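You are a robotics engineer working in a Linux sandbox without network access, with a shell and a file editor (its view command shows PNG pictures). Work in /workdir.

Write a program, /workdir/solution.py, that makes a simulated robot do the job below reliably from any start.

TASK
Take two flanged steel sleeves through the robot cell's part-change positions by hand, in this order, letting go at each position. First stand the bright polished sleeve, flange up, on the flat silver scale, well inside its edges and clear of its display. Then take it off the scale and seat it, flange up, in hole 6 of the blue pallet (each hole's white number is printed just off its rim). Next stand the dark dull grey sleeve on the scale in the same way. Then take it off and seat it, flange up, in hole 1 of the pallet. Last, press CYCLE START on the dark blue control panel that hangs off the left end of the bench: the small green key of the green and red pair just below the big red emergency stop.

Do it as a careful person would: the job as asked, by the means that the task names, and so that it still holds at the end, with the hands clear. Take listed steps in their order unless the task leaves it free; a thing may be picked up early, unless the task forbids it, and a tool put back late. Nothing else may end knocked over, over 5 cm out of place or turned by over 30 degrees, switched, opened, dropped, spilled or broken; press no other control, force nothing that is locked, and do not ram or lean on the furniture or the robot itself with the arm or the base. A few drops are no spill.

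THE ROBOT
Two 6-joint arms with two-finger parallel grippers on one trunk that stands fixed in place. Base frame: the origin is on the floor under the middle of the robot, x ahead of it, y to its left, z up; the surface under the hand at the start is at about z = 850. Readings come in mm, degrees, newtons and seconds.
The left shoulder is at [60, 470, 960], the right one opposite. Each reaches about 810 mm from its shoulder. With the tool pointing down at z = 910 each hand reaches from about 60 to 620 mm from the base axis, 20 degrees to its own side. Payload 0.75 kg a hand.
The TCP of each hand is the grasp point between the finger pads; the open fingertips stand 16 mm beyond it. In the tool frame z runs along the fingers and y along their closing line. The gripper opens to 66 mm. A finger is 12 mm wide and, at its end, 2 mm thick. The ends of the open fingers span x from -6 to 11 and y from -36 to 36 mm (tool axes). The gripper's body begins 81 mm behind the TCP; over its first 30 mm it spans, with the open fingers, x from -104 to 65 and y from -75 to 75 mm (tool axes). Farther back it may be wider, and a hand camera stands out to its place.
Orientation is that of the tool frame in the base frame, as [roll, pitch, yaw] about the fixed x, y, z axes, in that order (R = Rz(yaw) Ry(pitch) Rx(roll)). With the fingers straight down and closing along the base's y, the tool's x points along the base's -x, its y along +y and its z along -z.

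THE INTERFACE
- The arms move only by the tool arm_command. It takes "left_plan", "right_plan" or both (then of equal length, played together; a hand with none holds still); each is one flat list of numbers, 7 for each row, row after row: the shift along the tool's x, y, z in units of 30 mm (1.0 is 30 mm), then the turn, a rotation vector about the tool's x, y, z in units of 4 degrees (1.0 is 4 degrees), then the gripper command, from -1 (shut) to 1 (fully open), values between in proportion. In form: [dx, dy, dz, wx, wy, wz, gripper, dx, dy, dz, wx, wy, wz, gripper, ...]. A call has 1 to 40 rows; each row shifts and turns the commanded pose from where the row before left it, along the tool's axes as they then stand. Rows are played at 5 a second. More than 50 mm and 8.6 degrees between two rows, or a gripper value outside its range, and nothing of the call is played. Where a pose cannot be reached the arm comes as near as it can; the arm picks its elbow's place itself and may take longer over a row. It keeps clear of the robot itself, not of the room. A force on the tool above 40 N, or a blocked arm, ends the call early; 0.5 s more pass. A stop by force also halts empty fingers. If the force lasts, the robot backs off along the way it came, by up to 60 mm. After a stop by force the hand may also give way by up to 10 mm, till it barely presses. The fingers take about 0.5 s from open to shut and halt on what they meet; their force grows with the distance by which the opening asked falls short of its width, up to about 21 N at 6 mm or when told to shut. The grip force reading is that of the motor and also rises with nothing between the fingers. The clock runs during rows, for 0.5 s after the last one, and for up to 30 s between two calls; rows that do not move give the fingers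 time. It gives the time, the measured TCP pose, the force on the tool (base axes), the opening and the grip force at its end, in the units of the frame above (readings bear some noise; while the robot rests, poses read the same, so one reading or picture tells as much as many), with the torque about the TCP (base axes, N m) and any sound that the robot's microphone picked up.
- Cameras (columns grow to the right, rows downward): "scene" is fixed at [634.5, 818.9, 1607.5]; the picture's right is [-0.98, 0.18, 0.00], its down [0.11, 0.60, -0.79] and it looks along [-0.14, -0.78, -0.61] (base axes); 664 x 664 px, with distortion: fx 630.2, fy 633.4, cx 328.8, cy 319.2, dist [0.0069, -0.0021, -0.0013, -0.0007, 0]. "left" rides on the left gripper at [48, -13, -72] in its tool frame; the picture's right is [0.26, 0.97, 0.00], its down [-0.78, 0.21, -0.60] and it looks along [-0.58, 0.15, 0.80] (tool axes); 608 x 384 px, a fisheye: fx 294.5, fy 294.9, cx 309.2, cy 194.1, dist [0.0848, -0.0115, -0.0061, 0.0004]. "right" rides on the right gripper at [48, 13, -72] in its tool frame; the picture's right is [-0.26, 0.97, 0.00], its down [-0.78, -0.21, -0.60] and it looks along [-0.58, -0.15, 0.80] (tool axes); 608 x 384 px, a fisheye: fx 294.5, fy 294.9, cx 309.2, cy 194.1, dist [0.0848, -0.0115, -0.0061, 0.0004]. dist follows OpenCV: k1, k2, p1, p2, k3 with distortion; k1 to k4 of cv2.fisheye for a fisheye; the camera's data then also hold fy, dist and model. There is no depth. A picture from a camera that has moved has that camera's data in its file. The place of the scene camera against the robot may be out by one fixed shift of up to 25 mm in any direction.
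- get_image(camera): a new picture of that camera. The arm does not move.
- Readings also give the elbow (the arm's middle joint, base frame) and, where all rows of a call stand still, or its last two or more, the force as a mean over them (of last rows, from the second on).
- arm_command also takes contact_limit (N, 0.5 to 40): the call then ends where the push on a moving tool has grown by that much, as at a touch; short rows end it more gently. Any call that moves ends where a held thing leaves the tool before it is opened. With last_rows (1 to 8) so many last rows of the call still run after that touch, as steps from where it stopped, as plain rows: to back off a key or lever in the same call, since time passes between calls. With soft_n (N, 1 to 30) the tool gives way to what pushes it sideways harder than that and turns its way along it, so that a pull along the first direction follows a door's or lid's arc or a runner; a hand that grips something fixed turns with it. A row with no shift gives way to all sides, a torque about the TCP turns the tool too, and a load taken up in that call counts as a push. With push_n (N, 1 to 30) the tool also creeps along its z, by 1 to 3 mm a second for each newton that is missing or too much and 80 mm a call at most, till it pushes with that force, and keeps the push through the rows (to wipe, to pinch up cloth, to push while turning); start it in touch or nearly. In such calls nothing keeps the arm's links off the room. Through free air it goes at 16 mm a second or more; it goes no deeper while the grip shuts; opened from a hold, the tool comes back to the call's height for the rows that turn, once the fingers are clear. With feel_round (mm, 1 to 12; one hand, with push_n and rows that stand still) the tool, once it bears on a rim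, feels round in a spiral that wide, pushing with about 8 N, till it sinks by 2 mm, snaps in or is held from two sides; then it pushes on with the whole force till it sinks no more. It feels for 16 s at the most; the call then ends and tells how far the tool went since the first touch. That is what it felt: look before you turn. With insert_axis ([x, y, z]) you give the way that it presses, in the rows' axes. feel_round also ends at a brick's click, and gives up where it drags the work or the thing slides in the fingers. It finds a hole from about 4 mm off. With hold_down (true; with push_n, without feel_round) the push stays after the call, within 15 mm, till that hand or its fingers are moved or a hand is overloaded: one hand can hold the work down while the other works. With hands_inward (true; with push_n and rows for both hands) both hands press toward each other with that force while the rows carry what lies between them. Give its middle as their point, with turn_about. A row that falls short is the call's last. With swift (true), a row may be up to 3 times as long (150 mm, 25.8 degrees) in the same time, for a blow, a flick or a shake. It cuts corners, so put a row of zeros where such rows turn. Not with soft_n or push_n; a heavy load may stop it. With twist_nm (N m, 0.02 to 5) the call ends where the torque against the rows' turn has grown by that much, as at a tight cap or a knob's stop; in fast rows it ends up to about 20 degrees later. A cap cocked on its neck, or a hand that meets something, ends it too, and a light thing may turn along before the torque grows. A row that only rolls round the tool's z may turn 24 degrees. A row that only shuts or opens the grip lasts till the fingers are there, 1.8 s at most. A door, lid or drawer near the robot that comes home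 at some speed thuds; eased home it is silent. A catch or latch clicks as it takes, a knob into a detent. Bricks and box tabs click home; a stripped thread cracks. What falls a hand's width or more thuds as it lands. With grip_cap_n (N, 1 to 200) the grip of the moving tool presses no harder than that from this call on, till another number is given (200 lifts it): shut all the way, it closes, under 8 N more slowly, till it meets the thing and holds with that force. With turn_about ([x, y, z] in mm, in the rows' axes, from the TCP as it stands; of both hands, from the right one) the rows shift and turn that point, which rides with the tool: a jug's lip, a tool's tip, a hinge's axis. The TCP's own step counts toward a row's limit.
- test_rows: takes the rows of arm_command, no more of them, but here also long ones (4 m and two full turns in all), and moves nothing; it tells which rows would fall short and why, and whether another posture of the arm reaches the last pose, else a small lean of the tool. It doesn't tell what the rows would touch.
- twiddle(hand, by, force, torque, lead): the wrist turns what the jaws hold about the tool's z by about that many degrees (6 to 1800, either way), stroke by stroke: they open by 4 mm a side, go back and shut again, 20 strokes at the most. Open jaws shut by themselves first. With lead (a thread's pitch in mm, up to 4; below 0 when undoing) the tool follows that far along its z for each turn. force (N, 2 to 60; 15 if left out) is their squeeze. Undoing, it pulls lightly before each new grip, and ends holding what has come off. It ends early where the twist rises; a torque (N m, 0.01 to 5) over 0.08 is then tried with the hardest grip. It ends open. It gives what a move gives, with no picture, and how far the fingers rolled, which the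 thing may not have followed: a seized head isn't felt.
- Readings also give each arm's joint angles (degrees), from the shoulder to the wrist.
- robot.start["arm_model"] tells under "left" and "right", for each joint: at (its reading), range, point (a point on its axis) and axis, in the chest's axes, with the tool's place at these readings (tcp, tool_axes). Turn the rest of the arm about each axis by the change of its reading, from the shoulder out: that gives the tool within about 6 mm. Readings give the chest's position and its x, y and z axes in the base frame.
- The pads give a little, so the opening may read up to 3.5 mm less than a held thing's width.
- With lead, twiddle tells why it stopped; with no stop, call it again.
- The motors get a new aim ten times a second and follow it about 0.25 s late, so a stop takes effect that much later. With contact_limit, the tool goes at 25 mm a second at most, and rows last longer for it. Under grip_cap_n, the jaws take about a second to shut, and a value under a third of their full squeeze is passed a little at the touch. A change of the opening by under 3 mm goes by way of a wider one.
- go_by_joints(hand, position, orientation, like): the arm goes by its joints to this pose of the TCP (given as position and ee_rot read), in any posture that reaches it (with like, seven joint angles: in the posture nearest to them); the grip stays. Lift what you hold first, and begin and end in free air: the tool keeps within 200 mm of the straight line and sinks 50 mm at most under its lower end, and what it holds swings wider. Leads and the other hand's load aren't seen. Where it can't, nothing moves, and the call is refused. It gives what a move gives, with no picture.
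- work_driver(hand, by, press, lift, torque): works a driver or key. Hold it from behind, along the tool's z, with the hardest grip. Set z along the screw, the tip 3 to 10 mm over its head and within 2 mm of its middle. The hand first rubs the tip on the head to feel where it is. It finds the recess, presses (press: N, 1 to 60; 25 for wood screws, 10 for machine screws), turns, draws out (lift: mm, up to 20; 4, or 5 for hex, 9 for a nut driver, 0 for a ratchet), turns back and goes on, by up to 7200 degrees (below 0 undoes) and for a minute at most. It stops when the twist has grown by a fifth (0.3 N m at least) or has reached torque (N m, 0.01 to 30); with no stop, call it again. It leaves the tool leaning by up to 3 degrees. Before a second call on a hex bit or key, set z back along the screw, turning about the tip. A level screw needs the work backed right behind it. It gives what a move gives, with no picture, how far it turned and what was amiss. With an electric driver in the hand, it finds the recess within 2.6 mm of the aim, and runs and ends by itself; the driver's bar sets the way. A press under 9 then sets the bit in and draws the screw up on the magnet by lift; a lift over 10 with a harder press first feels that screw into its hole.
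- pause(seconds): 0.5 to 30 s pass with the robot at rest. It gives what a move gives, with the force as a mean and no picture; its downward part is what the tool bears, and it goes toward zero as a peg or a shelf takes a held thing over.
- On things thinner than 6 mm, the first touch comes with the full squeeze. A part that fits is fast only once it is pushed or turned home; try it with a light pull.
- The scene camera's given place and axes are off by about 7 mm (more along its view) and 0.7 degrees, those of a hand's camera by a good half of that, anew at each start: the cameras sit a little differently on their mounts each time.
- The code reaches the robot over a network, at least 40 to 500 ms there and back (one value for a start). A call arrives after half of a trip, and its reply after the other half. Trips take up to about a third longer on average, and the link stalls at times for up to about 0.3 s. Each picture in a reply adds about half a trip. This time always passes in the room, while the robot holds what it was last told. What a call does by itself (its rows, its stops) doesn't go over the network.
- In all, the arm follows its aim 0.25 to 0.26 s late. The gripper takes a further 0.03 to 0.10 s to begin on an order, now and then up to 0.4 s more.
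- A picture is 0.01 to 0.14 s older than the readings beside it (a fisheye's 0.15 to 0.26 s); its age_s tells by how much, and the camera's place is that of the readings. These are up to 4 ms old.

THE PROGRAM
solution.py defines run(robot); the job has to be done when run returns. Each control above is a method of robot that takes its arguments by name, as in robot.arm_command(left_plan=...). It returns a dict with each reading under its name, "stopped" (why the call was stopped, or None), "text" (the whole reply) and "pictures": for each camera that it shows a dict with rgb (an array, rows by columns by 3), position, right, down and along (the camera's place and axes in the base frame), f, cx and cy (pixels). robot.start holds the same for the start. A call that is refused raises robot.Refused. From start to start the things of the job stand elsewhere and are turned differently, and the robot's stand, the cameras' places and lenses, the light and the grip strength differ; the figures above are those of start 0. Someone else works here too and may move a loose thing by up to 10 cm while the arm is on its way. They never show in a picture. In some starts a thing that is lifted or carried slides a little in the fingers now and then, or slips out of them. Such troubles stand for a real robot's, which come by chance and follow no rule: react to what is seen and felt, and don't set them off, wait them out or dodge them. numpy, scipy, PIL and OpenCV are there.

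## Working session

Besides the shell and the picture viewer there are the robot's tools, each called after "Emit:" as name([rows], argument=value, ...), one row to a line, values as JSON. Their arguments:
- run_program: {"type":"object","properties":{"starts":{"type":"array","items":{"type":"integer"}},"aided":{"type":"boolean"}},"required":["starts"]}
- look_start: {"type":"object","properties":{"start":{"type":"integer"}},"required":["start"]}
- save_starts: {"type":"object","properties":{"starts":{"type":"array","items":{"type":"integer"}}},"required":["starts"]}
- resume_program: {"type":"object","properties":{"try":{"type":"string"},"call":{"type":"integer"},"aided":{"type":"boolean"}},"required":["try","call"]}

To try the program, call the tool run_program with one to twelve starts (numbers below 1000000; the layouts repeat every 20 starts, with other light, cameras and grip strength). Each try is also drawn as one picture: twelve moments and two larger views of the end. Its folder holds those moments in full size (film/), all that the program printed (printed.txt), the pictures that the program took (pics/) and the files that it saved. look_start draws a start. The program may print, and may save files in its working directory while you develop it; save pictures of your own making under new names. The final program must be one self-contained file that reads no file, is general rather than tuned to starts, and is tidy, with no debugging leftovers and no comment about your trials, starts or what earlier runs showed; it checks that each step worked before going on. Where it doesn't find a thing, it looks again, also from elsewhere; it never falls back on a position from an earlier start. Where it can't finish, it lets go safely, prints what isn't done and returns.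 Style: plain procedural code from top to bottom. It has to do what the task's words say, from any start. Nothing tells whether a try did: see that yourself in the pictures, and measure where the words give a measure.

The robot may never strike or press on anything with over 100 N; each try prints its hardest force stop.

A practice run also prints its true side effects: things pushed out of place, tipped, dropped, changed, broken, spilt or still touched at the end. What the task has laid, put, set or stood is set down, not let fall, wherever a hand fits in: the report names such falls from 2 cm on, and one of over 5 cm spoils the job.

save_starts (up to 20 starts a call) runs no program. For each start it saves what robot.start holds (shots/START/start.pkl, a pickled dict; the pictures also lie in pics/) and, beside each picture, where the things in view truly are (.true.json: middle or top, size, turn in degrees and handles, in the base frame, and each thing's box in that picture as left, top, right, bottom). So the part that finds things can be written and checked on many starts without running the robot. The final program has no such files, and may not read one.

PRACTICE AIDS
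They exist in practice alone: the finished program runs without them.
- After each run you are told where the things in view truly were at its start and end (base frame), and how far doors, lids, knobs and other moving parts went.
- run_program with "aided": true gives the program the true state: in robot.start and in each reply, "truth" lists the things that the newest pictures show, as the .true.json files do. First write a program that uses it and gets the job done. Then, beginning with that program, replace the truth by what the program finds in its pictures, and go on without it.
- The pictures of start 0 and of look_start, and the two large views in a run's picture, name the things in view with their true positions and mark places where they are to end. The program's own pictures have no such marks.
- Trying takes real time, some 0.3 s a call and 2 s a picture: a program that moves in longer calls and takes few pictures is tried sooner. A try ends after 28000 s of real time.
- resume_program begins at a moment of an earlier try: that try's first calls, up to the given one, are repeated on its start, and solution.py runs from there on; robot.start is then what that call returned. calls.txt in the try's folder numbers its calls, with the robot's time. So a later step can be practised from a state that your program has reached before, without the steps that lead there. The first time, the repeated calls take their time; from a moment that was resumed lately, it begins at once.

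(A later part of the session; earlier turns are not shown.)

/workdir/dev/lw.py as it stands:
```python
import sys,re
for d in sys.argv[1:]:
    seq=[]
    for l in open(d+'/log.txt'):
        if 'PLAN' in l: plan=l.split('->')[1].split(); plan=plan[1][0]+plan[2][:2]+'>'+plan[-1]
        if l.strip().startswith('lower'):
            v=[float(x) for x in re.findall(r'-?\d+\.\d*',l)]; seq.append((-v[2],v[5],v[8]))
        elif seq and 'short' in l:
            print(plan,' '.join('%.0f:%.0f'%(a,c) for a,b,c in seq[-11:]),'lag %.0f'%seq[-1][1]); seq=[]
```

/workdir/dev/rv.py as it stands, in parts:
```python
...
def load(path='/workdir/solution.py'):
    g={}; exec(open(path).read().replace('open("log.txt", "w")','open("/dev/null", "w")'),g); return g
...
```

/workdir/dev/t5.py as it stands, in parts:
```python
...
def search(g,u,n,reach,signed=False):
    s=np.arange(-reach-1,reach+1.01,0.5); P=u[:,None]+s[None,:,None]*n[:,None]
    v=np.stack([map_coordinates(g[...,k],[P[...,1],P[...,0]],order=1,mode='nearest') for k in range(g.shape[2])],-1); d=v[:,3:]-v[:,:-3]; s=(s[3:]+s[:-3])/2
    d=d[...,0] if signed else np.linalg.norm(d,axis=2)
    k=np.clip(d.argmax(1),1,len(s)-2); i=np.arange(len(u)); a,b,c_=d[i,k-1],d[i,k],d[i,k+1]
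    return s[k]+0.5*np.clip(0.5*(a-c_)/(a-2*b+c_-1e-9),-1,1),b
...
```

Emit:
run_program(starts=[26,28,34,41,49])

```text
start 26: the program ran to its end; ended at 722 s after 485 calls; force stops 7, the hardest at 40 N; side effects: none; picture: runs/015_start26/film.png
truly, at the start (base frame, mm): polished sleeve middle [504.0, 175.0, 881.0], turned -140.0 degrees; bench scale pan top [418.0, -133.0, 868.0], turned -90.0 degrees; pallet nest 6 top [350.0, 19.0, 858.0], turned -90.0 degrees; dull sleeve middle [640.0, 67.0, 881.0], turned -180.0 degrees; pallet nest 1 top [430.0, 175.0, 858.0], turned -90.0 degrees; cycle start key middle [830.0, 374.0, 1118.0], slid to -0.0 (shut 0.0, open 2.0); path clear button middle [590.0, -488.0, 916.0], slid to -0.0 (shut 0.0, open 4.0); path selector middle [605.0, -435.0, 919.0], turned to 40.0 degrees (shut 0.0, open 120.0); fixture key middle [537.0, -240.0, 941.0], turned -90.0 degrees; fixture key ring middle [521.0, -240.0, 930.0], turned to 0.0 degrees (shut 0.0, open 360.0); touch pad five middle [585.0, -340.0, 911.0], slid to -0.0 (shut 0.0, open 5.0); fixture key switch middle [551.0, -240.0, 941.0], turned to -0.0 degrees (shut 0.0, open 90.0); bench scale tare button middle [314.0, -188.0, 869.0], slid to -0.0 (shut 0.0, open 2.0); plain spare fixture key middle [521.0, -240.0, 909.0], turned to 0.0 degrees (shut 0.0, open 80.0); parts pallet middle [390.0, 97.0, 865.0], turned -90.0 degrees
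truly, at the end (base frame, mm): polished sleeve middle [350.0, 19.0, 889.0], turned -147.0 degrees; bench scale pan top [418.0, -133.0, 868.0], turned -90.0 degrees; pallet nest 6 top [350.0, 19.0, 858.0], turned -90.0 degrees; dull sleeve middle [430.0, 172.0, 889.0], turned 170.0 degrees; pallet nest 1 top [430.0, 175.0, 858.0], turned -90.0 degrees; cycle start key middle [830.0, 374.0, 1118.0], slid to -0.0 (shut 0.0, open 2.0); path clear button middle [590.0, -488.0, 916.0], slid to -0.0 (shut 0.0, open 4.0); path selector middle [605.0, -435.0, 919.0], turned to 40.0 degrees (shut 0.0, open 120.0); fixture key middle [537.0, -240.0, 941.0], turned -90.0 degrees; touch pad five middle [585.0, -340.0, 911.0], slid to -0.0 (shut 0.0, open 5.0); bench scale tare button middle [314.0, -188.0, 869.0], slid to -0.0 (shut 0.0, open 2.0); fixture key switch middle [551.0, -240.0, 941.0], turned to -0.0 degrees (shut 0.0, open 90.0)
truly, parts that move: cycle start key slides from 0 (shut) to 2 (open) mm: -0 at the start, -0 to 1.6 on the way, -0 at the end; path clear button slides from 0 (shut) to 4 (open) mm: -0 at the start, -0 to -0 on the way, -0 at the end; path selector turns from 0 (shut) to 120 (open) degrees: 40 at the start, 40 to 40 on the way, 40 at the end; fixture key ring turns from 0 (shut) to 360 (open) degrees: 0 at the start, 0 to 0 on the way, 0 at the end; touch pad five slides from 0 (shut) to 5 (open) mm: -0 at the start, -0 to -0 on the way, -0 at the end; fixture key switch turns from 0 (shut) to 90 (open) degrees: -0 at the start, -0 to -0 on the way, -0 at the end; bench scale tare button slides from 0 (shut) to 2 (open) mm: -0 at the start, -0 to -0 on the way, -0 at the end; plain spare fixture key turns from 0 (shut) to 80 (open) degrees: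 0 at the start, 0 to 0 on the way, 0 at the end

start 28: the program ran to its end; ended at 798 s after 425 calls; force stops 1, the hardest at 40 N; side effects: none; picture: runs/015_start28/film.png
truly, at the start (base frame, mm): polished sleeve middle [428.0, 177.0, 881.0], turned 76.0 degrees; bench scale pan top [418.0, -254.0, 868.0], turned -90.0 degrees; pallet nest 6 top [350.0, -102.0, 858.0], turned -90.0 degrees; dull sleeve middle [618.0, -24.0, 881.0], turned 148.0 degrees; pallet nest 1 top [430.0, 54.0, 858.0], turned -90.0 degrees; cycle start key middle [830.0, 374.0, 1118.0], slid to -0.0 (shut 0.0, open 2.0); bench scale tare button middle [314.0, -309.0, 869.0], slid to -0.0 (shut 0.0, open 2.0); path clear button middle [590.0, -488.0, 916.0], slid to -0.0 (shut 0.0, open 4.0); bench scale middle [400.0, -254.0, 859.0], turned -90.0 degrees; path selector middle [605.0, -435.0, 919.0], turned to 40.0 degrees (shut 0.0, open 120.0); fixture key middle [537.0, -240.0, 941.0], turned -90.0 degrees; touch pad five middle [585.0, -340.0, 911.0], slid to -0.0 (shut 0.0, open 5.0); fixture key switch middle [551.0, -240.0, 941.0], turned to -0.0 degrees (shut 0.0, open 90.0); plain spare fixture key middle [521.0, -240.0, 909.0], turned to 0.0 degrees (shut 0.0, open 80.0)
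truly, at the end (base frame, mm): polished sleeve middle [348.0, -101.0, 889.0], turned 60.0 degrees; bench scale pan top [418.0, -254.0, 868.0], turned -90.0 degrees; pallet nest 6 top [350.0, -102.0, 858.0], turned -90.0 degrees; dull sleeve middle [430.0, 53.0, 889.0], turned 142.0 degrees; pallet nest 1 top [430.0, 54.0, 858.0], turned -90.0 degrees; cycle start key middle [830.0, 374.0, 1118.0], slid to -0.0 (shut 0.0, open 2.0); bench scale tare button middle [314.0, -309.0, 869.0], slid to -0.0 (shut 0.0, open 2.0); path clear button middle [590.0, -488.0, 916.0], slid to -0.0 (shut 0.0, open 4.0); bench scale middle [400.0, -254.0, 859.0], turned -90.0 degrees; path selector middle [605.0, -435.0, 919.0], turned to 40.0 degrees (shut 0.0, open 120.0); fixture key middle [537.0, -240.0, 941.0], turned -90.0 degrees; touch pad five middle [585.0, -340.0, 911.0], slid to -0.0 (shut 0.0, open 5.0); fixture key switch middle [551.0, -240.0, 941.0], turned to -0.0 degrees (shut 0.0, open 90.0); plain spare fixture key middle [521.0, -240.0, 909.0], turned to 0.0 degrees (shut 0.0, open 80.0)
truly, parts that move: cycle start key slides from 0 (shut) to 2 (open) mm: -0 at the start, -0 to 1.6 on the way, -0 at the end; bench scale tare button slides from 0 (shut) to 2 (open) mm: -0 at the start, -0 to -0 on the way, -0 at the end; path clear button slides from 0 (shut) to 4 (open) mm: -0 at the start, -0 to -0 on the way, -0 at the end; path selector turns from 0 (shut) to 120 (open) degrees: 40 at the start, 40 to 40 on the way, 40 at the end; touch pad five slides from 0 (shut) to 5 (open) mm: -0 at the start, -0 to -0 on the way, -0 at the end; fixture key switch turns from 0 (shut) to 90 (open) degrees: -0 at the start, -0 to -0 on the way, -0 at the end; plain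 spare fixture key turns from 0 (shut) to 80 (open) degrees: 0 at the start, 0 to 0 on the way, 0 at the end; touch pad one slides from 0 (shut) to 5 (open) mm: -0 at the start, -0 to -0 on the way, -0 at the end

start 34: the program ran to its end; ended at 505 s after 300 calls; force stops 0; side effects: none; picture: runs/015_start34/film.png
truly, at the start (base frame, mm): polished sleeve middle [380.0, 197.0, 889.0], turned -90.0 degrees; bench scale pan top [368.0, -111.0, 868.0], turned -90.0 degrees; pallet nest 6 top [300.0, 41.0, 858.0], turned -90.0 degrees; dull sleeve middle [561.0, 39.0, 881.0], turned 179.0 degrees; pallet nest 1 top [380.0, 197.0, 858.0], turned -90.0 degrees; cycle start key middle [780.0, 424.0, 1118.0], slid to -0.0 (shut 0.0, open 2.0); path clear button middle [540.0, -438.0, 916.0], slid to -0.0 (shut 0.0, open 4.0); path selector middle [555.0, -385.0, 919.0], turned to 40.0 degrees (shut 0.0, open 120.0); touch pad five middle [535.0, -290.0, 911.0], slid to -0.0 (shut 0.0, open 5.0); fixture key middle [487.0, -190.0, 941.0], turned -90.0 degrees; fixture key ring middle [471.0, -190.0, 930.0], turned to 0.0 degrees (shut 0.0, open 360.0); fixture key switch middle [501.0, -190.0, 941.0], turned to -0.0 degrees (shut 0.0, open 90.0); parts pallet middle [340.0, 119.0, 865.0], turned -90.0 degrees; plain spare fixture key middle [471.0, -190.0, 909.0], turned to 0.0 degrees (shut 0.0, open 80.0); bench scale tare button middle [264.0, -166.0, 869.0], slid to -0.0 (shut 0.0, open 2.0); touch pad six middle [655.0, -310.0, 991.0], slid to -0.0 (shut 0.0, open 5.0)
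truly, at the end (base frame, mm): polished sleeve middle [300.0, 42.0, 889.0], turned -101.0 degrees; bench scale pan top [368.0, -111.0, 868.0], turned -90.0 degrees; pallet nest 6 top [300.0, 41.0, 858.0], turned -90.0 degrees; dull sleeve middle [379.0, 195.0, 889.0], turned 178.0 degrees; pallet nest 1 top [380.0, 197.0, 858.0], turned -90.0 degrees; cycle start key middle [780.0, 424.0, 1118.0], slid to -0.0 (shut 0.0, open 2.0); path clear button middle [540.0, -438.0, 916.0], slid to -0.0 (shut 0.0, open 4.0); path selector middle [555.0, -385.0, 919.0], turned to 40.0 degrees (shut 0.0, open 120.0); fixture key middle [487.0, -190.0, 941.0], turned -90.0 degrees; fixture key switch middle [501.0, -190.0, 941.0], turned to -0.0 degrees (shut 0.0, open 90.0); plain spare fixture key middle [471.0, -190.0, 909.0], turned to 0.0 degrees (shut 0.0, open 80.0); bench scale tare button middle [264.0, -166.0, 869.0], slid to -0.0 (shut 0.0, open 2.0); touch pad six middle [655.0, -310.0, 991.0], slid to -0.0 (shut 0.0, open 5.0); touch pad three middle [585.0, -190.0, 961.0], slid to -0.0 (shut 0.0, open 5.0); control emergency stop middle [745.0, 421.0, 1192.0], slid to 0.0 (shut 0.0, open 6.0)
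truly, parts that move: cycle start key slides from 0 (shut) to 2 (open) mm: -0 at the start, -0 to 1.6 on the way, -0 at the end; path clear button slides from 0 (shut) to 4 (open) mm: -0 at the start, -0 to -0 on the way, -0 at the end; path selector turns from 0 (shut) to 120 (open) degrees: 40 at the start, 40 to 40 on the way, 40 at the end; touch pad five slides from 0 (shut) to 5 (open) mm: -0 at the start, -0 to -0 on the way, -0 at the end; fixture key ring turns from 0 (shut) to 360 (open) degrees: 0 at the start, 0 to 0 on the way, 0 at the end; fixture key switch turns from 0 (shut) to 90 (open) degrees: -0 at the start, -0 to -0 on the way, -0 at the end; plain spare fixture key turns from 0 (shut) to 80 (open) degrees: 0 at the start, 0 to 0 on the way, 0 at the end; bench scale tare button slides from 0 (shut) to 2 (open) mm: -0 at the start, -0 to -0 on the way, -0 at the end

start 41: the program ran to its end; ended at 711 s after 434 calls; force stops 0; side effects: none; picture: runs/015_start41/film.png
truly, at the start (base frame, mm): polished sleeve middle [450.0, 53.0, 881.0], turned 16.0 degrees; bench scale pan top [368.0, -176.0, 868.0], turned -90.0 degrees; pallet nest 6 top [300.0, -24.0, 858.0], turned -90.0 degrees; dull sleeve middle [626.0, 37.0, 881.0], turned -142.0 degrees; pallet nest 1 top [380.0, 132.0, 858.0], turned -90.0 degrees; cycle start key middle [780.0, 424.0, 1118.0], slid to -0.0 (shut 0.0, open 2.0); path clear button middle [540.0, -438.0, 916.0], slid to -0.0 (shut 0.0, open 4.0); path selector middle [555.0, -385.0, 919.0], turned to 40.0 degrees (shut 0.0, open 120.0); bench scale tare button middle [264.0, -231.0, 869.0], slid to -0.0 (shut 0.0, open 2.0); touch pad five middle [535.0, -290.0, 911.0], slid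 to -0.0 (shut 0.0, open 5.0); fixture key middle [487.0, -190.0, 941.0], turned -90.0 degrees; fixture key switch middle [501.0, -190.0, 941.0], turned to -0.0 degrees (shut 0.0, open 90.0); plain spare fixture key middle [471.0, -190.0, 909.0], turned to 0.0 degrees (shut 0.0, open 80.0); bench scale middle [350.0, -176.0, 859.0], turned -90.0 degrees; touch pad six middle [655.0, -310.0, 991.0], slid to -0.0 (shut 0.0, open 5.0); touch pad three middle [585.0, -190.0, 961.0], slid to -0.0 (shut 0.0, open 5.0)
truly, at the end (base frame, mm): polished sleeve middle [298.0, -23.0, 889.0], turned 4.0 degrees; bench scale pan top [368.0, -176.0, 868.0], turned -90.0 degrees; pallet nest 6 top [300.0, -24.0, 858.0], turned -90.0 degrees; dull sleeve middle [381.0, 131.0, 889.0], turned -145.0 degrees; pallet nest 1 top [380.0, 132.0, 858.0], turned -90.0 degrees; cycle start key middle [780.0, 424.0, 1118.0], slid to -0.0 (shut 0.0, open 2.0); path clear button middle [540.0, -438.0, 916.0], slid to -0.0 (shut 0.0, open 4.0); path selector middle [555.0, -385.0, 919.0], turned to 40.0 degrees (shut 0.0, open 120.0); bench scale tare button middle [264.0, -231.0, 869.0], slid to -0.0 (shut 0.0, open 2.0); touch pad five middle [535.0, -290.0, 911.0], slid to -0.0 (shut 0.0, open 5.0); fixture key middle [487.0, -190.0, 941.0], turned -90.0 degrees; fixture key switch middle [501.0, -190.0, 941.0], turned to -0.0 degrees (shut 0.0, open 90.0); plain spare fixture key middle [471.0, -190.0, 909.0], turned to 0.0 degrees (shut 0.0, open 80.0); bench scale middle [350.0, -176.0, 859.0], turned -90.0 degrees; touch pad six middle [655.0, -310.0, 991.0], slid to -0.0 (shut 0.0, open 5.0); touch pad three middle [585.0, -190.0, 961.0], slid to -0.0 (shut 0.0, open 5.0)
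truly, parts that move: cycle start key slides from 0 (shut) to 2 (open) mm: -0 at the start, -0 to 1.6 on the way, -0 at the end; path clear button slides from 0 (shut) to 4 (open) mm: -0 at the start, -0 to -0 on the way, -0 at the end; path selector turns from 0 (shut) to 120 (open) degrees: 40 at the start, 40 to 40 on the way, 40 at the end; bench scale tare button slides from 0 (shut) to 2 (open) mm: -0 at the start, -0 to -0 on the way, -0 at the end; touch pad five slides from 0 (shut) to 5 (open) mm: -0 at the start, -0 to -0 on the way, -0 at the end; fixture key switch turns from 0 (shut) to 90 (open) degrees: -0 at the start, -0 to -0 on the way, -0 at the end; plain spare fixture key turns from 0 (shut) to 80 (open) degrees: 0 at the start, 0 to 0 on the way, 0 at the end; touch pad six slides from 0 (shut) to 5 (open) mm: -0 at the start, -0 to -0 on the way, -0 at the end

start 49: the program ran to its end; ended at 436 s after 277 calls; force stops 0; side effects: none; picture: runs/015_start49/film.png
truly, at the start (base frame, mm): polished sleeve middle [380.0, 174.0, 889.0], turned -90.0 degrees; bench scale pan top [368.0, -134.0, 868.0], turned -90.0 degrees; pallet nest 6 top [300.0, 18.0, 858.0], turned -90.0 degrees; dull sleeve middle [489.0, 110.0, 881.0], turned 146.0 degrees; pallet nest 1 top [380.0, 174.0, 858.0], turned -90.0 degrees; cycle start key middle [780.0, 374.0, 1118.0], slid to -0.0 (shut 0.0, open 2.0); path clear button middle [540.0, -488.0, 916.0], slid to -0.0 (shut 0.0, open 4.0); path selector middle [555.0, -435.0, 919.0], turned to 40.0 degrees (shut 0.0, open 120.0); fixture key middle [487.0, -240.0, 941.0], turned -90.0 degrees; touch pad five middle [535.0, -340.0, 911.0], slid to -0.0 (shut 0.0, open 5.0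); fixture key ring middle [471.0, -240.0, 930.0], turned to 0.0 degrees (shut 0.0, open 360.0); fixture key switch middle [501.0, -240.0, 941.0], turned to -0.0 degrees (shut 0.0, open 90.0); plain spare fixture key middle [471.0, -240.0, 909.0], turned to 0.0 degrees (shut 0.0, open 80.0); bench scale tare button middle [264.0, -189.0, 869.0], slid to -0.0 (shut 0.0, open 2.0); touch pad six middle [655.0, -360.0, 991.0], slid to -0.0 (shut 0.0, open 5.0); touch pad three middle [585.0, -240.0, 961.0], slid to -0.0 (shut 0.0, open 5.0)
truly, at the end (base frame, mm): polished sleeve middle [300.0, 18.0, 889.0], turned -100.0 degrees; bench scale pan top [368.0, -134.0, 868.0], turned -90.0 degrees; pallet nest 6 top [300.0, 18.0, 858.0], turned -90.0 degrees; dull sleeve middle [379.0, 172.0, 889.0], turned 141.0 degrees; pallet nest 1 top [380.0, 174.0, 858.0], turned -90.0 degrees; cycle start key middle [780.0, 374.0, 1118.0], slid to -0.0 (shut 0.0, open 2.0); path clear button middle [540.0, -488.0, 916.0], slid to -0.0 (shut 0.0, open 4.0); path selector middle [555.0, -435.0, 919.0], turned to 40.0 degrees (shut 0.0, open 120.0); fixture key middle [487.0, -240.0, 941.0], turned -90.0 degrees; touch pad five middle [535.0, -340.0, 911.0], slid to -0.0 (shut 0.0, open 5.0); fixture key ring middle [471.0, -240.0, 930.0], turned to 0.0 degrees (shut 0.0, open 360.0); fixture key switch middle [501.0, -240.0, 941.0], turned to -0.0 degrees (shut 0.0, open 90.0); plain spare fixture key middle [471.0, -240.0, 909.0], turned to 0.0 degrees (shut 0.0, open 80.0); bench scale tare button middle [264.0, -189.0, 869.0], slid to -0.0 (shut 0.0, open 2.0); touch pad six middle [655.0, -360.0, 991.0], slid to -0.0 (shut 0.0, open 5.0); touch pad three middle [585.0, -240.0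, 961.0], slid to -0.0 (shut 0.0, open 5.0)
truly, parts that move: cycle start key slides from 0 (shut) to 2 (open) mm: -0 at the start, -0 to 1.6 on the way, -0 at the end; path clear button slides from 0 (shut) to 4 (open) mm: -0 at the start, -0 to -0 on the way, -0 at the end; path selector turns from 0 (shut) to 120 (open) degrees: 40 at the start, 40 to 40 on the way, 40 at the end; touch pad five slides from 0 (shut) to 5 (open) mm: -0 at the start, -0 to -0 on the way, -0 at the end; fixture key ring turns from 0 (shut) to 360 (open) degrees: 0 at the start, 0 to 0 on the way, 0 at the end; fixture key switch turns from 0 (shut) to 90 (open) degrees: -0 at the start, -0 to -0 on the way, -0 at the end; plain spare fixture key turns from 0 (shut) to 80 (open) degrees: 0 at the start, 0 to 0 on the way, 0 at the end; bench scale tare button slides from 0 (shut) to 2 (open) mm: -0 at the start, -0 to -0 on the way, -0 at the end
```

```bash
cd /workdir && mkdir -p dev/v1 && cp dev/{vis,vis2,mot,job}.py dev/v1/ && cat > dev/sm.py <<'E'
import sys,re
for d in sys.argv[1:]:
    o=d.split('_')[-1]+': '; L=open(d+'/log.txt').read().splitlines()
    for i,l in enumerate(L):
        l=re.sub(r'\s+',' ',l).strip()
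        if l.startswith('PLAN'):
            m=re.search(r'PLAN (\w+) .*\] (\w+) -> (\w+) (\d+)\.\d+ \[.*?\] (\w+) (None|\[)',l)
            o+=' %s:%s%s>%s'%(m[1][0],m[3][0],m[4],m[5][0] if m[6]=='None' else 'slide')
        elif l.startswith('NOW') and 'False' in l: o+='(FAIL@%d)'%i
        elif l.startswith('STOPPED'): o+='[SLIP]' if 'left the tool' in l else '!'
        elif l.startswith('SHORT'): o+='~'
        elif l.startswith('PUT BACK'): o+='[back@%d]'%i
        elif l.startswith('pallet scene') and i>3: o+=' SURVEY@%d'%i
        elif l.startswith('clicked'): o+=' key:'+l[8]
        elif l.startswith('short') and abs(float(l.split()[1]))>5: o+='{%.0f}'%float(l.split()[1])
        elif l.startswith('NOT settled'): o+='.'
        elif l.startswith('EVENT'): o+=' <%s>'%l[6:40]
    print(o)
E
python3 dev/sm.py runs/015_*
```

```text
start26:  p:l40>s(FAIL@53) SURVEY@54 p:r15>s p:r22>6 d:l58>slide~ d:l40>s d:l40>1!!![back@253]!!!(FAIL@290) SURVEY@291 d:l38>1{19}[back@362](FAIL@380) SURVEY@381 d:l15>1.! key:T
start28:  p:l22>p p:r29>s p:r15>6 d:l60>slide d:l33>p. SURVEY@166 d:l34>p d:r29>s d:r40>1[back@286](FAIL@312) SURVEY@313 d:l22>1! key:T
start34:  p:l40>s p:r23>6 d:l40>slide. SURVEY@115 d:l40>slide. d:l40>s d:l38>1 key:T
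start41:  p:l24>p SURVEY@22 p:l39>slide p:l29>p. SURVEY@63 p:l30>p p:r21>s p:r15>6 d:l59>slide~ d:l29>p d:r27>s d:r30>p d:l15>1. key:T
start49:  p:l40>s~ p:r16>6. d:l40>s d:l40>1. SURVEY@157 d:l40>1. key:T
```

```bash
cd /workdir && cat > dev/ln.sh <<'E'
#!/bin/sh
# ln.sh dir from to [drop]
sed -n "$2,$3p" $1/log.txt | sed 's/  */ /g; s/\[ /[/g; s/ \]/]/g' | grep -Ev "${4:-^ settled}" | awk '/\[look/{printf "%s", $2" "; next} {print}' | cut -c1-125
E
chmod +x dev/ln.sh; dev/ln.sh runs/015_start26 20 54 '^ settled|lift'; echo ....; dev/ln.sh runs/015_start26 222 254 ; echo ....; dev/ln.sh runs/015_start26 325 363 '^ settled|lift'
```

```text
 sight [511.5 180.5 909.9] [-0.1 -0.2 0.] sh 0.96 n 236 off [1.7 1.6 0.1]
grasp off [0. -0.6 -0.6] reach 419.59
opening 55.70
carried [395.8 -102.8 976.1] lag [0.6 3.7 -12.9] 55.70 reach 544.64
6  held [394.9 -101.6 978.7] [-1.7 -2.9 -27.6] sh 0.92 n 196 tool [-0.8 0.7 -3.4]
 align scale [404.4 -124.6 869.9] [1.3 2. 0.] sh 0.97 n 78 off [4.6 8.1 -0.1]
 lower [-0.6 -0.2 -10.3] lag [-1.3 0.6 -7.8] [-4.2 6.2 -1.1] 55.70
 lower [-0.8 -0.3 -8.3] lag [-0.8 0.8 -5.8] [1.9 -3.1 2.3] 55.70
 lower [0.3 0.7 -4.9] lag [-1.4 -0.1 -5.2] [1.3 -4.1 1.9] 55.70
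 lower [-2.2 -0.9 -1.] lag [0.9 1.1 -5.1] [1.3 0.2 3.2] 55.70
 lower [-2.1 0.3 -0.5] lag [2.1 0.4 -1.6] [4.1 -5.1 4.8] 55.70
 lower [-2.8 0.7 -0.5] lag [4. -0.2 2.4] [5. -6.9 4.9] 55.70
 lower [-3. 0.7 -0.4] lag [5.9 -0.6 6.3] [3. -2. 3.8] 55.70
 lower [-2.7 0.4 -0.3] lag [7.4 -0.7 10.2] [0.5 2.4 3.6] 55.70
 lower [-2.5 0.3 -0.3] lag [8.7 -0.9 14.2] [1.5 1.7 6.] 55.70
 lower [-2. 0.2 -0.2] lag [9.7 -1. 18.1] [1. 2.4 7.] 55.70
 lower [-1.6 0.2 -0.2] lag [10.5 -1.1 22.1] [1.5 2.6 9.1] 55.70
short 0.15
7  sight [403.8 -103.4 926.8] [1.2 -2.4 0.3] sh 0.32 n 236 off [9.9 2.2 -5.2]
NOW polished False [393.9 -105.6 931.9] scale
....
opening 56.60
 lift [0. 0. 67.8] lag [-2.2 2.7 -11.4] [-11.8 18.7 0.6] 56.60 [0. 0. 0.]
 lift [0.7 -1.4 67.6] lag [-2.9 4.1 -19.2] [-14.9 24.3 -2.8] 56.60 [-0.9 -0.4 0.]
 lift [-0.2 -0.2 66.] lag [-2.6 4. -25.6] [-7.3 13.1 -3.4] 56.60 [-0.7 -0.4 0.1]
 lift [-0.9 -0.1 65.3] lag [-1.7 4.1 -32.9] [-1. 3.8 -5.5] 56.60 [-0.3 -0.5 -0.4]
 lift [-0.6 0.2 65.1] lag [-1.3 3.9 -40.7] [7. -12.8 -5.9] 56.60 [-0.5 -0.2 0.1]
 lift [-0.6 -0.6 65.1] lag [-0.8 4.5 -48.7] [-3.1 4.7 -12.6] 56.60 [-0.7 -0.3 0.]
 lift [-0.3 -0.7 64.] lag [-0.6 5.1 -55.6] [1. 0.5 -15.4] 56.60 [-0.7 -0.4 -0.1]
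 lift [0.2 0.3 62.9] lag [-0.9 4.7 -62.5] [8.8 -12.8 -11.6] 56.60 [-0.7 0.1 -0.2]
 lift [0.9 1.1 61.9] lag [-1.7 3.6 -69.5] [5.6 -10.3 -16.] 56.60 [-0.3 -0.4 -0.3]
 lift [0. 2.5 55.7] lag [-1.6 1.3 -71.3] [5.1 -11.4 -19.2] 56.60 [-0.2 -0.1 0.3]
STOPPED stopped in row 3 (left hand): the force on the tool passed its limit at 40 N (the readings [393.6 -109.5 940.] [0.1 -
 lift [0. 0. 54.1] lag [0. 0. 0.] [0.1 -1.5 -1.8] 56.60 [0. 0. 0.]
 lift [1.4 -2.8 56.8] lag [-1.4 2.8 -10.7] [-7.6 10.8 -8.1] 56.60 [-1.1 -0.6 -0.1]
 lift [0.2 -0.6 50.6] lag [-1.3 2.8 -12.5] [-10.7 17.8 -9.2] 56.60 [-0.5 -0.4 -0.1]
 lift [-0.4 0.2 48.5] lag [-0.9 2.5 -18.4] [-0.8 2. -6.5] 56.60 [-0.2 -0.2 -0.]
 lift [-0.4 -0.8 48.1] lag [-0.6 3.4 -26.] [-2.8 5.2 -12.2] 56.60 [-0.5 -0.3 -0.]
 lift [-1.1 -0.2 45.] lag [0.5 3.4 -30.9] [5. -7.9 -8.3] 56.60 [-0.4 0.1 -0.1]
 lift [0.2 -0.1 44.3] lag [0. 3.5 -38.2] [3.2 -5.1 -11.4] 56.60 [-0.8 -0.1 -0.2]
 lift [0.2 0.3 41.6] lag [-0.1 3.1 -43.5] [8.2 -13.1 -12.2] 56.60 [-0.5 -0.2 -0.2]
 lift [1.6 1.8 38.7] lag [-1.7 1.4 -48.6] [14.5 -24.2 -9.9] 56.60 [-0.2 -0.4 0.3]
 lift [0.3 1.3 37.2] lag [-1.7 0.5 -55.1] [14.3 -24.6 -13.1] 56.60 [-0.3 -0.3 0.1]
 lift [-0.7 0.3 32.4] lag [-0.9 0.4 -58.3] [8.9 -15.3 -17.5] 56.60 [-0.5 -0.4 -0.1]
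STOPPED stopped in row 3 (left hand): the force on the tool passed its limit at 40 N (the readings [395.1 -110.3 964.7] [-4.4
 lift [0. 0. 29.4] lag [0. 0. 0.] [-4.4 5.9 -2.] 56.60 [0. 0. 0.]
 lift [1.3 -2.1 30.1] lag [-1.3 2.1 -8.7] [-13.9 21.8 -10.9] 56.60 [-0.9 -0.4 -0.1]
 lift [-0.3 -0.2 24.3] lag [-0.7 1.9 -10.9] [-5. 9.5 -6.4] 56.60 [-0.3 0.1 -0.]
 lift [-0.1 -0.3 22.8] lag [-0.7 2.1 -17.4] [-6.5 8.6 -9.1] 56.60 [-0.3 -0.1 -0.1]
 lift [-0.4 0. 15.5] lag [-0.3 2.1 -18.1] [-10. 16. -11.9] 56.60 [-0.3 -0.1 -0.1]
 lift [-0.7 -0.2 12.] lag [0.3 2.3 -22.6] [-6.8 11.5 -12.8] 56.60 [-0.3 -0.1 -0.1]
 lift [-0.5 1.2 2.3] lag [0.7 1. -20.9] [-7.6 12.8 -12.2] 56.60 [0.2 -0.2 -0.]
STOPPED stopped in row 6 (left hand): the force on the tool passed its limit at 40 N (the readings [395.3 -103.9 968.4] [-13.
PUT BACK [390. 135.5 939.9]
....
carried [429.2 171.8 970.4] lag [-1.3 -3. -13.4] 56.70 reach 391.24
38  held [428.3 172.2 974.] [-1.8 -0.2 19.1] sh 0.88 n 200 tool [-2.1 0.6 -3.6]
 align 1 [398.4 98.7 877.2] [-0.9 -0.3 1.8] sh 0.90 n 134 off [8.7 1.7 0.4]
39  held [429.2 174.5 956.7] [-0.1 0.1 18.3] sh 0.90 n 199 tool [-2. 0.6 -3.7]
 align 1 [389.9 97.4 876.4] [0. -0.1 0.1] sh 0.93 n 127 off [0.3 0.4 -0.4]
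40  held [429.6 174.4 947.] [0.1 0.1 17.8] sh 0.88 n 199 tool [-2. 0.5 -3.8]
 align 1 [389.9 97.3 876.5] [0. -0.1 -0.1] sh 0.92 n 131 off [0.3 0.3 -0.3]
 lower [-0.1 -0. -31.1] lag [0.6 -2.8 7.8] [2. 0. 4.] 56.60
 lower [0.6 -0.1 -27.5] lag [0. -2.7 8.2] [1.9 0.7 3.4] 56.60
 lower [-0.3 0.8 -23.2] lag [0.5 -3.5 7.9] [0.3 0.4 3.3] 56.60
 lower [-0.3 2.1 -21.6] lag [0.7 -5.2 10.3] [0.4 -1.5 5.1] 56.60
 lower [-1.3 1.1 -20.7] lag [1.9 -5.5 13.4] [1. -1.6 6.3] 56.20
 lower [-1.8 0.5 -20.1] lag [3.2 -5.5 16.8] [-7.4 3.7 4.4] 56.30
 lower [-2.2 -0. -19.4] lag [4.7 -5.3 20.1] [-6.8 5.8 5.2] 55.90
 lower [-2.7 -0.3 -18.9] lag [6.5 -5. 23.6] [0.9 3.2 13.5] 55.80
short 18.85
41  held [431.3 180.8 959.6] [-3.1 0. 18.3] sh 0.52 n 193 tool [-0.4 3.2 -7.8]
 held [431.6 180.3 959.4] [-3.2 0.1 17.9] sh 0.53 n 197 tool [-0.7 2.9 -7.3]
 align 1 [389.8 97.2 877.5] [-0.1 0. -0.1] sh 0.93 n 124 off [0.2 0.2 0.7]
PUT BACK [389.7 136. 938.8]
```

```bash
cd /workdir && grep -h -B1 -A2 "NOT settled" runs/015_*/log.txt | sed 's/  */ /g; s/\[ /[/g; s/ \]/]/g' | grep -E "NOT|grasp off" | cut -c1-110; python3 - <<'E'
import pickle,numpy as np
np.set_printoptions(suppress=True,precision=1,linewidth=200)
for d,line in (('runs/015_start28',166),('runs/015_start41',63)):
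    C=pickle.load(open(d+'/calls.pkl','rb')); L=open(d+'/log.txt').read().splitlines()
    k=max(i for i,l in enumerate(L[:line]) if 'NOT settled' in l)
    print(L[k-1][:80])
    for c in C:
        if k-3<=c['line']<=k: print('  ',c['line'],c['p'],c['p']-c['aim'],np.array(c['q'])[[1,3,5]])
E
dev/ln.sh runs/015_start28 268 287 '^ settled|lift'; python3 dev/lw.py runs/015_start41 runs/015_start49 | cut -c1-170 | head -14
```

```text
 NOT settled [-1.1 -0.1 0.7] [-0. 0.1 -0.3] lag [-2. -0.2 2.7]
 NOT settled [1.3 -0.6 4.1] [-0.4 -0.3 0.] lag [-2.1 3. -18.7]
grasp off [-3.4 0.4 -2.7] reach 509.48
 NOT settled [-0.5 -1.5 4.] [-0.3 -0.3 -0.2] lag [-2.7 3.4 -29.1]
grasp off [-3.1 -1.4 -2.7] reach 537.36
 NOT settled [1.3 -0.1 3.2] [-0.2 -0.3 0.4] lag [-0.2 2.4 -9.4]
grasp off [-2.9 0.7 -1.8] reach 536.91
 NOT settled [2. 0.7 3.6] [-0.2 -0.4 0.] lag [-1. 0.1 -19.5]
grasp off [-2.5 1.9 -2.7] reach 507.69
 NOT settled [-1.3 0.4 1.1] [0. 0.1 -0.2] lag [0.1 3.6 -17.3]
grasp off [0.7 -0.9 -1.3] reach 482.40
 NOT settled [-1.1 0.1 1.] [0. 0.1 0.] lag [-0.2 -4.4 -12.]
grasp off [0.4 0.8 -1.1] reach 439.00
 NOT settled [-1.1 -2.1 4.6] [-0.7 -0. 0.1] lag [-1.8 3.9 -27.3]
grasp off [-4. -1.9 -2.7] reach 529.67
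 NOT settled [-0.9 1. -0.5] [-0. -0. 0.1] lag [-3.8 0.6 -9.1]
   sight [516.6  62.9 909.1] [ 0.  -0.2  0.3] sh 0.88 n 236 off [-0.1  0.1 -0.6]
   161 [498.6  75.9 954.7] [-0.3  0.5  3.4] [26.9 78.7 40.4]
   161 [497.8  78.6 947.8] [-0.4  0.8  2.5] [26.9 79.9 39.4]
   164 [510.4  67.8 904. ] [-2.9  4.4 -2.5] [33.5 77.1 36.7]
   164 [513.9  64.7 908. ] [-1.8  4.9 -3.5] [33.7 76.1 36.7]
   164 [515.8  63.7 909.6] [ 1.1  4.4 -2.9] [33.7 76.1 36. ]
   164 [513.3  63.4 907.5] [ 1.5  3.6 -4.4] [33.8 76.3 36.2]
   164 [512.8  63.6 906.2] [ 1.5  3.1 -7.2] [33.8 76.5 36.1]
   164 [512.1  63.4 905.9] [  0.7   2.3 -10.4] [33.8 76.5 36.2]
   164 [511.3  64.3 904.8] [ -0.9   2.4 -14.6] [33.7 76.6 36.5]
   164 [511.6  64.8 904.9] [ -2.1   3.  -18.7] [33.7 76.7 36.4]
   sight [468.1  44.  911. ] [ 0.1  0.3 -0.3] sh 0.94 n 236 off [0.1 0.4 0.2]
   58 [456.6  55.8 948.9] [-0.3 -1.4  2. ] [26.2 79.4 44.9]
   58 [455.8  58.6 943.6] [ 0.3 -1.   1.6] [26.3 80.  44.7]
   61 [464.1  48.4 901.9] [-3.5  2.4 -3.9] [31.8 78.7 41.4]
   61 [470.   45.1 906.8] [-1.4  2.5 -4.5] [32.5 76.9 42. ]
   61 [469.8  44.6 907. ] [ 0.6  2.1 -4.9] [32.5 76.9 41.9]
   61 [468.   43.1 906. ] [ 0.7  0.2 -6.3] [32.5 77.1 41.5]
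   61 [468.4  44.4 905.2] [ 1.2 -0.3 -8.5] [32.5 77.2 41.6]
   61 [467.9  45.2 903.9] [  1.2  -0.1 -12. ] [32.5 77.3 41.8]
   61 [467.6  45.9 903.5] [  0.9   0.8 -15.9] [32.4 77.4 41.8]
   61 [465.9  44.3 903.8] [ -1.    0.1 -19.5] [32.4 77.4 41.8]
grasp off [-0.1 -0.1 -1.] reach 321.94
opening 56.00
carried [432.7 44.1 960.9] lag [-1.2 -5.6 -15.] 56.00 reach 532.79
39  held [431.7 41.3 964.4] [1.6 -2.1 22.3] sh 0.89 n 194 tool [-1. -0.5 -4.2]
 align 1 [379.2 -25.4 876.4] [-0.2 0.6 -0.2] sh 1.00 n 10 off [-12.8 3.6 -0.2]
PUT BACK [392.5 9.9 938.6]
3[3>None 11:-9 10:-1 8:2 4:2 1:2 0:10 0:13 lag 2
2[>None 12:-8 13:3 9:3 5:-0 1:2 -0:8 -0:14 lag 5
1[3>None 26:1 23:1 19:1 15:2 11:2 8:3 4:1 -0:2 -2:9 -2:7 -2:10 lag 5
2[3>None 11:-7 9:-2 8:1 4:-1 1:6 1:6 1:12 lag -1
2[>None 11:-6 10:-0 8:3 4:2 0:3 -0:5 -1:13 lag 5
3[3>None 13:-9 11:-4 8:-4 4:3 2:2 0:5 0:10 lag -3
1[3>None 30:-2 27:2 23:4 18:3 16:2 11:2 7:2 2:0 -0:6 -1:9 -1:12 lag 3
4[>None 10:-5 10:2 6:1 1:2 -1:2 -2:5 -2:1 -2:6 -2:6 -3:5 -2:14 lag 17
1[2>None 22:2 20:0 18:1 14:-4 12:1 6:1 3:2 -1:2 -4:1 -3:8 -3:12 lag 3
4[>None 15:-3 11:-5 12:2 7:3 4:2 -0:3 -3:0 -3:6 -2:6 -2:10 lag -1
4[3>None 31:4 27:0 23:4 19:4 15:4 11:3 7:4 4:4 -0:5 -0:9 -0:11 lag 4
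```

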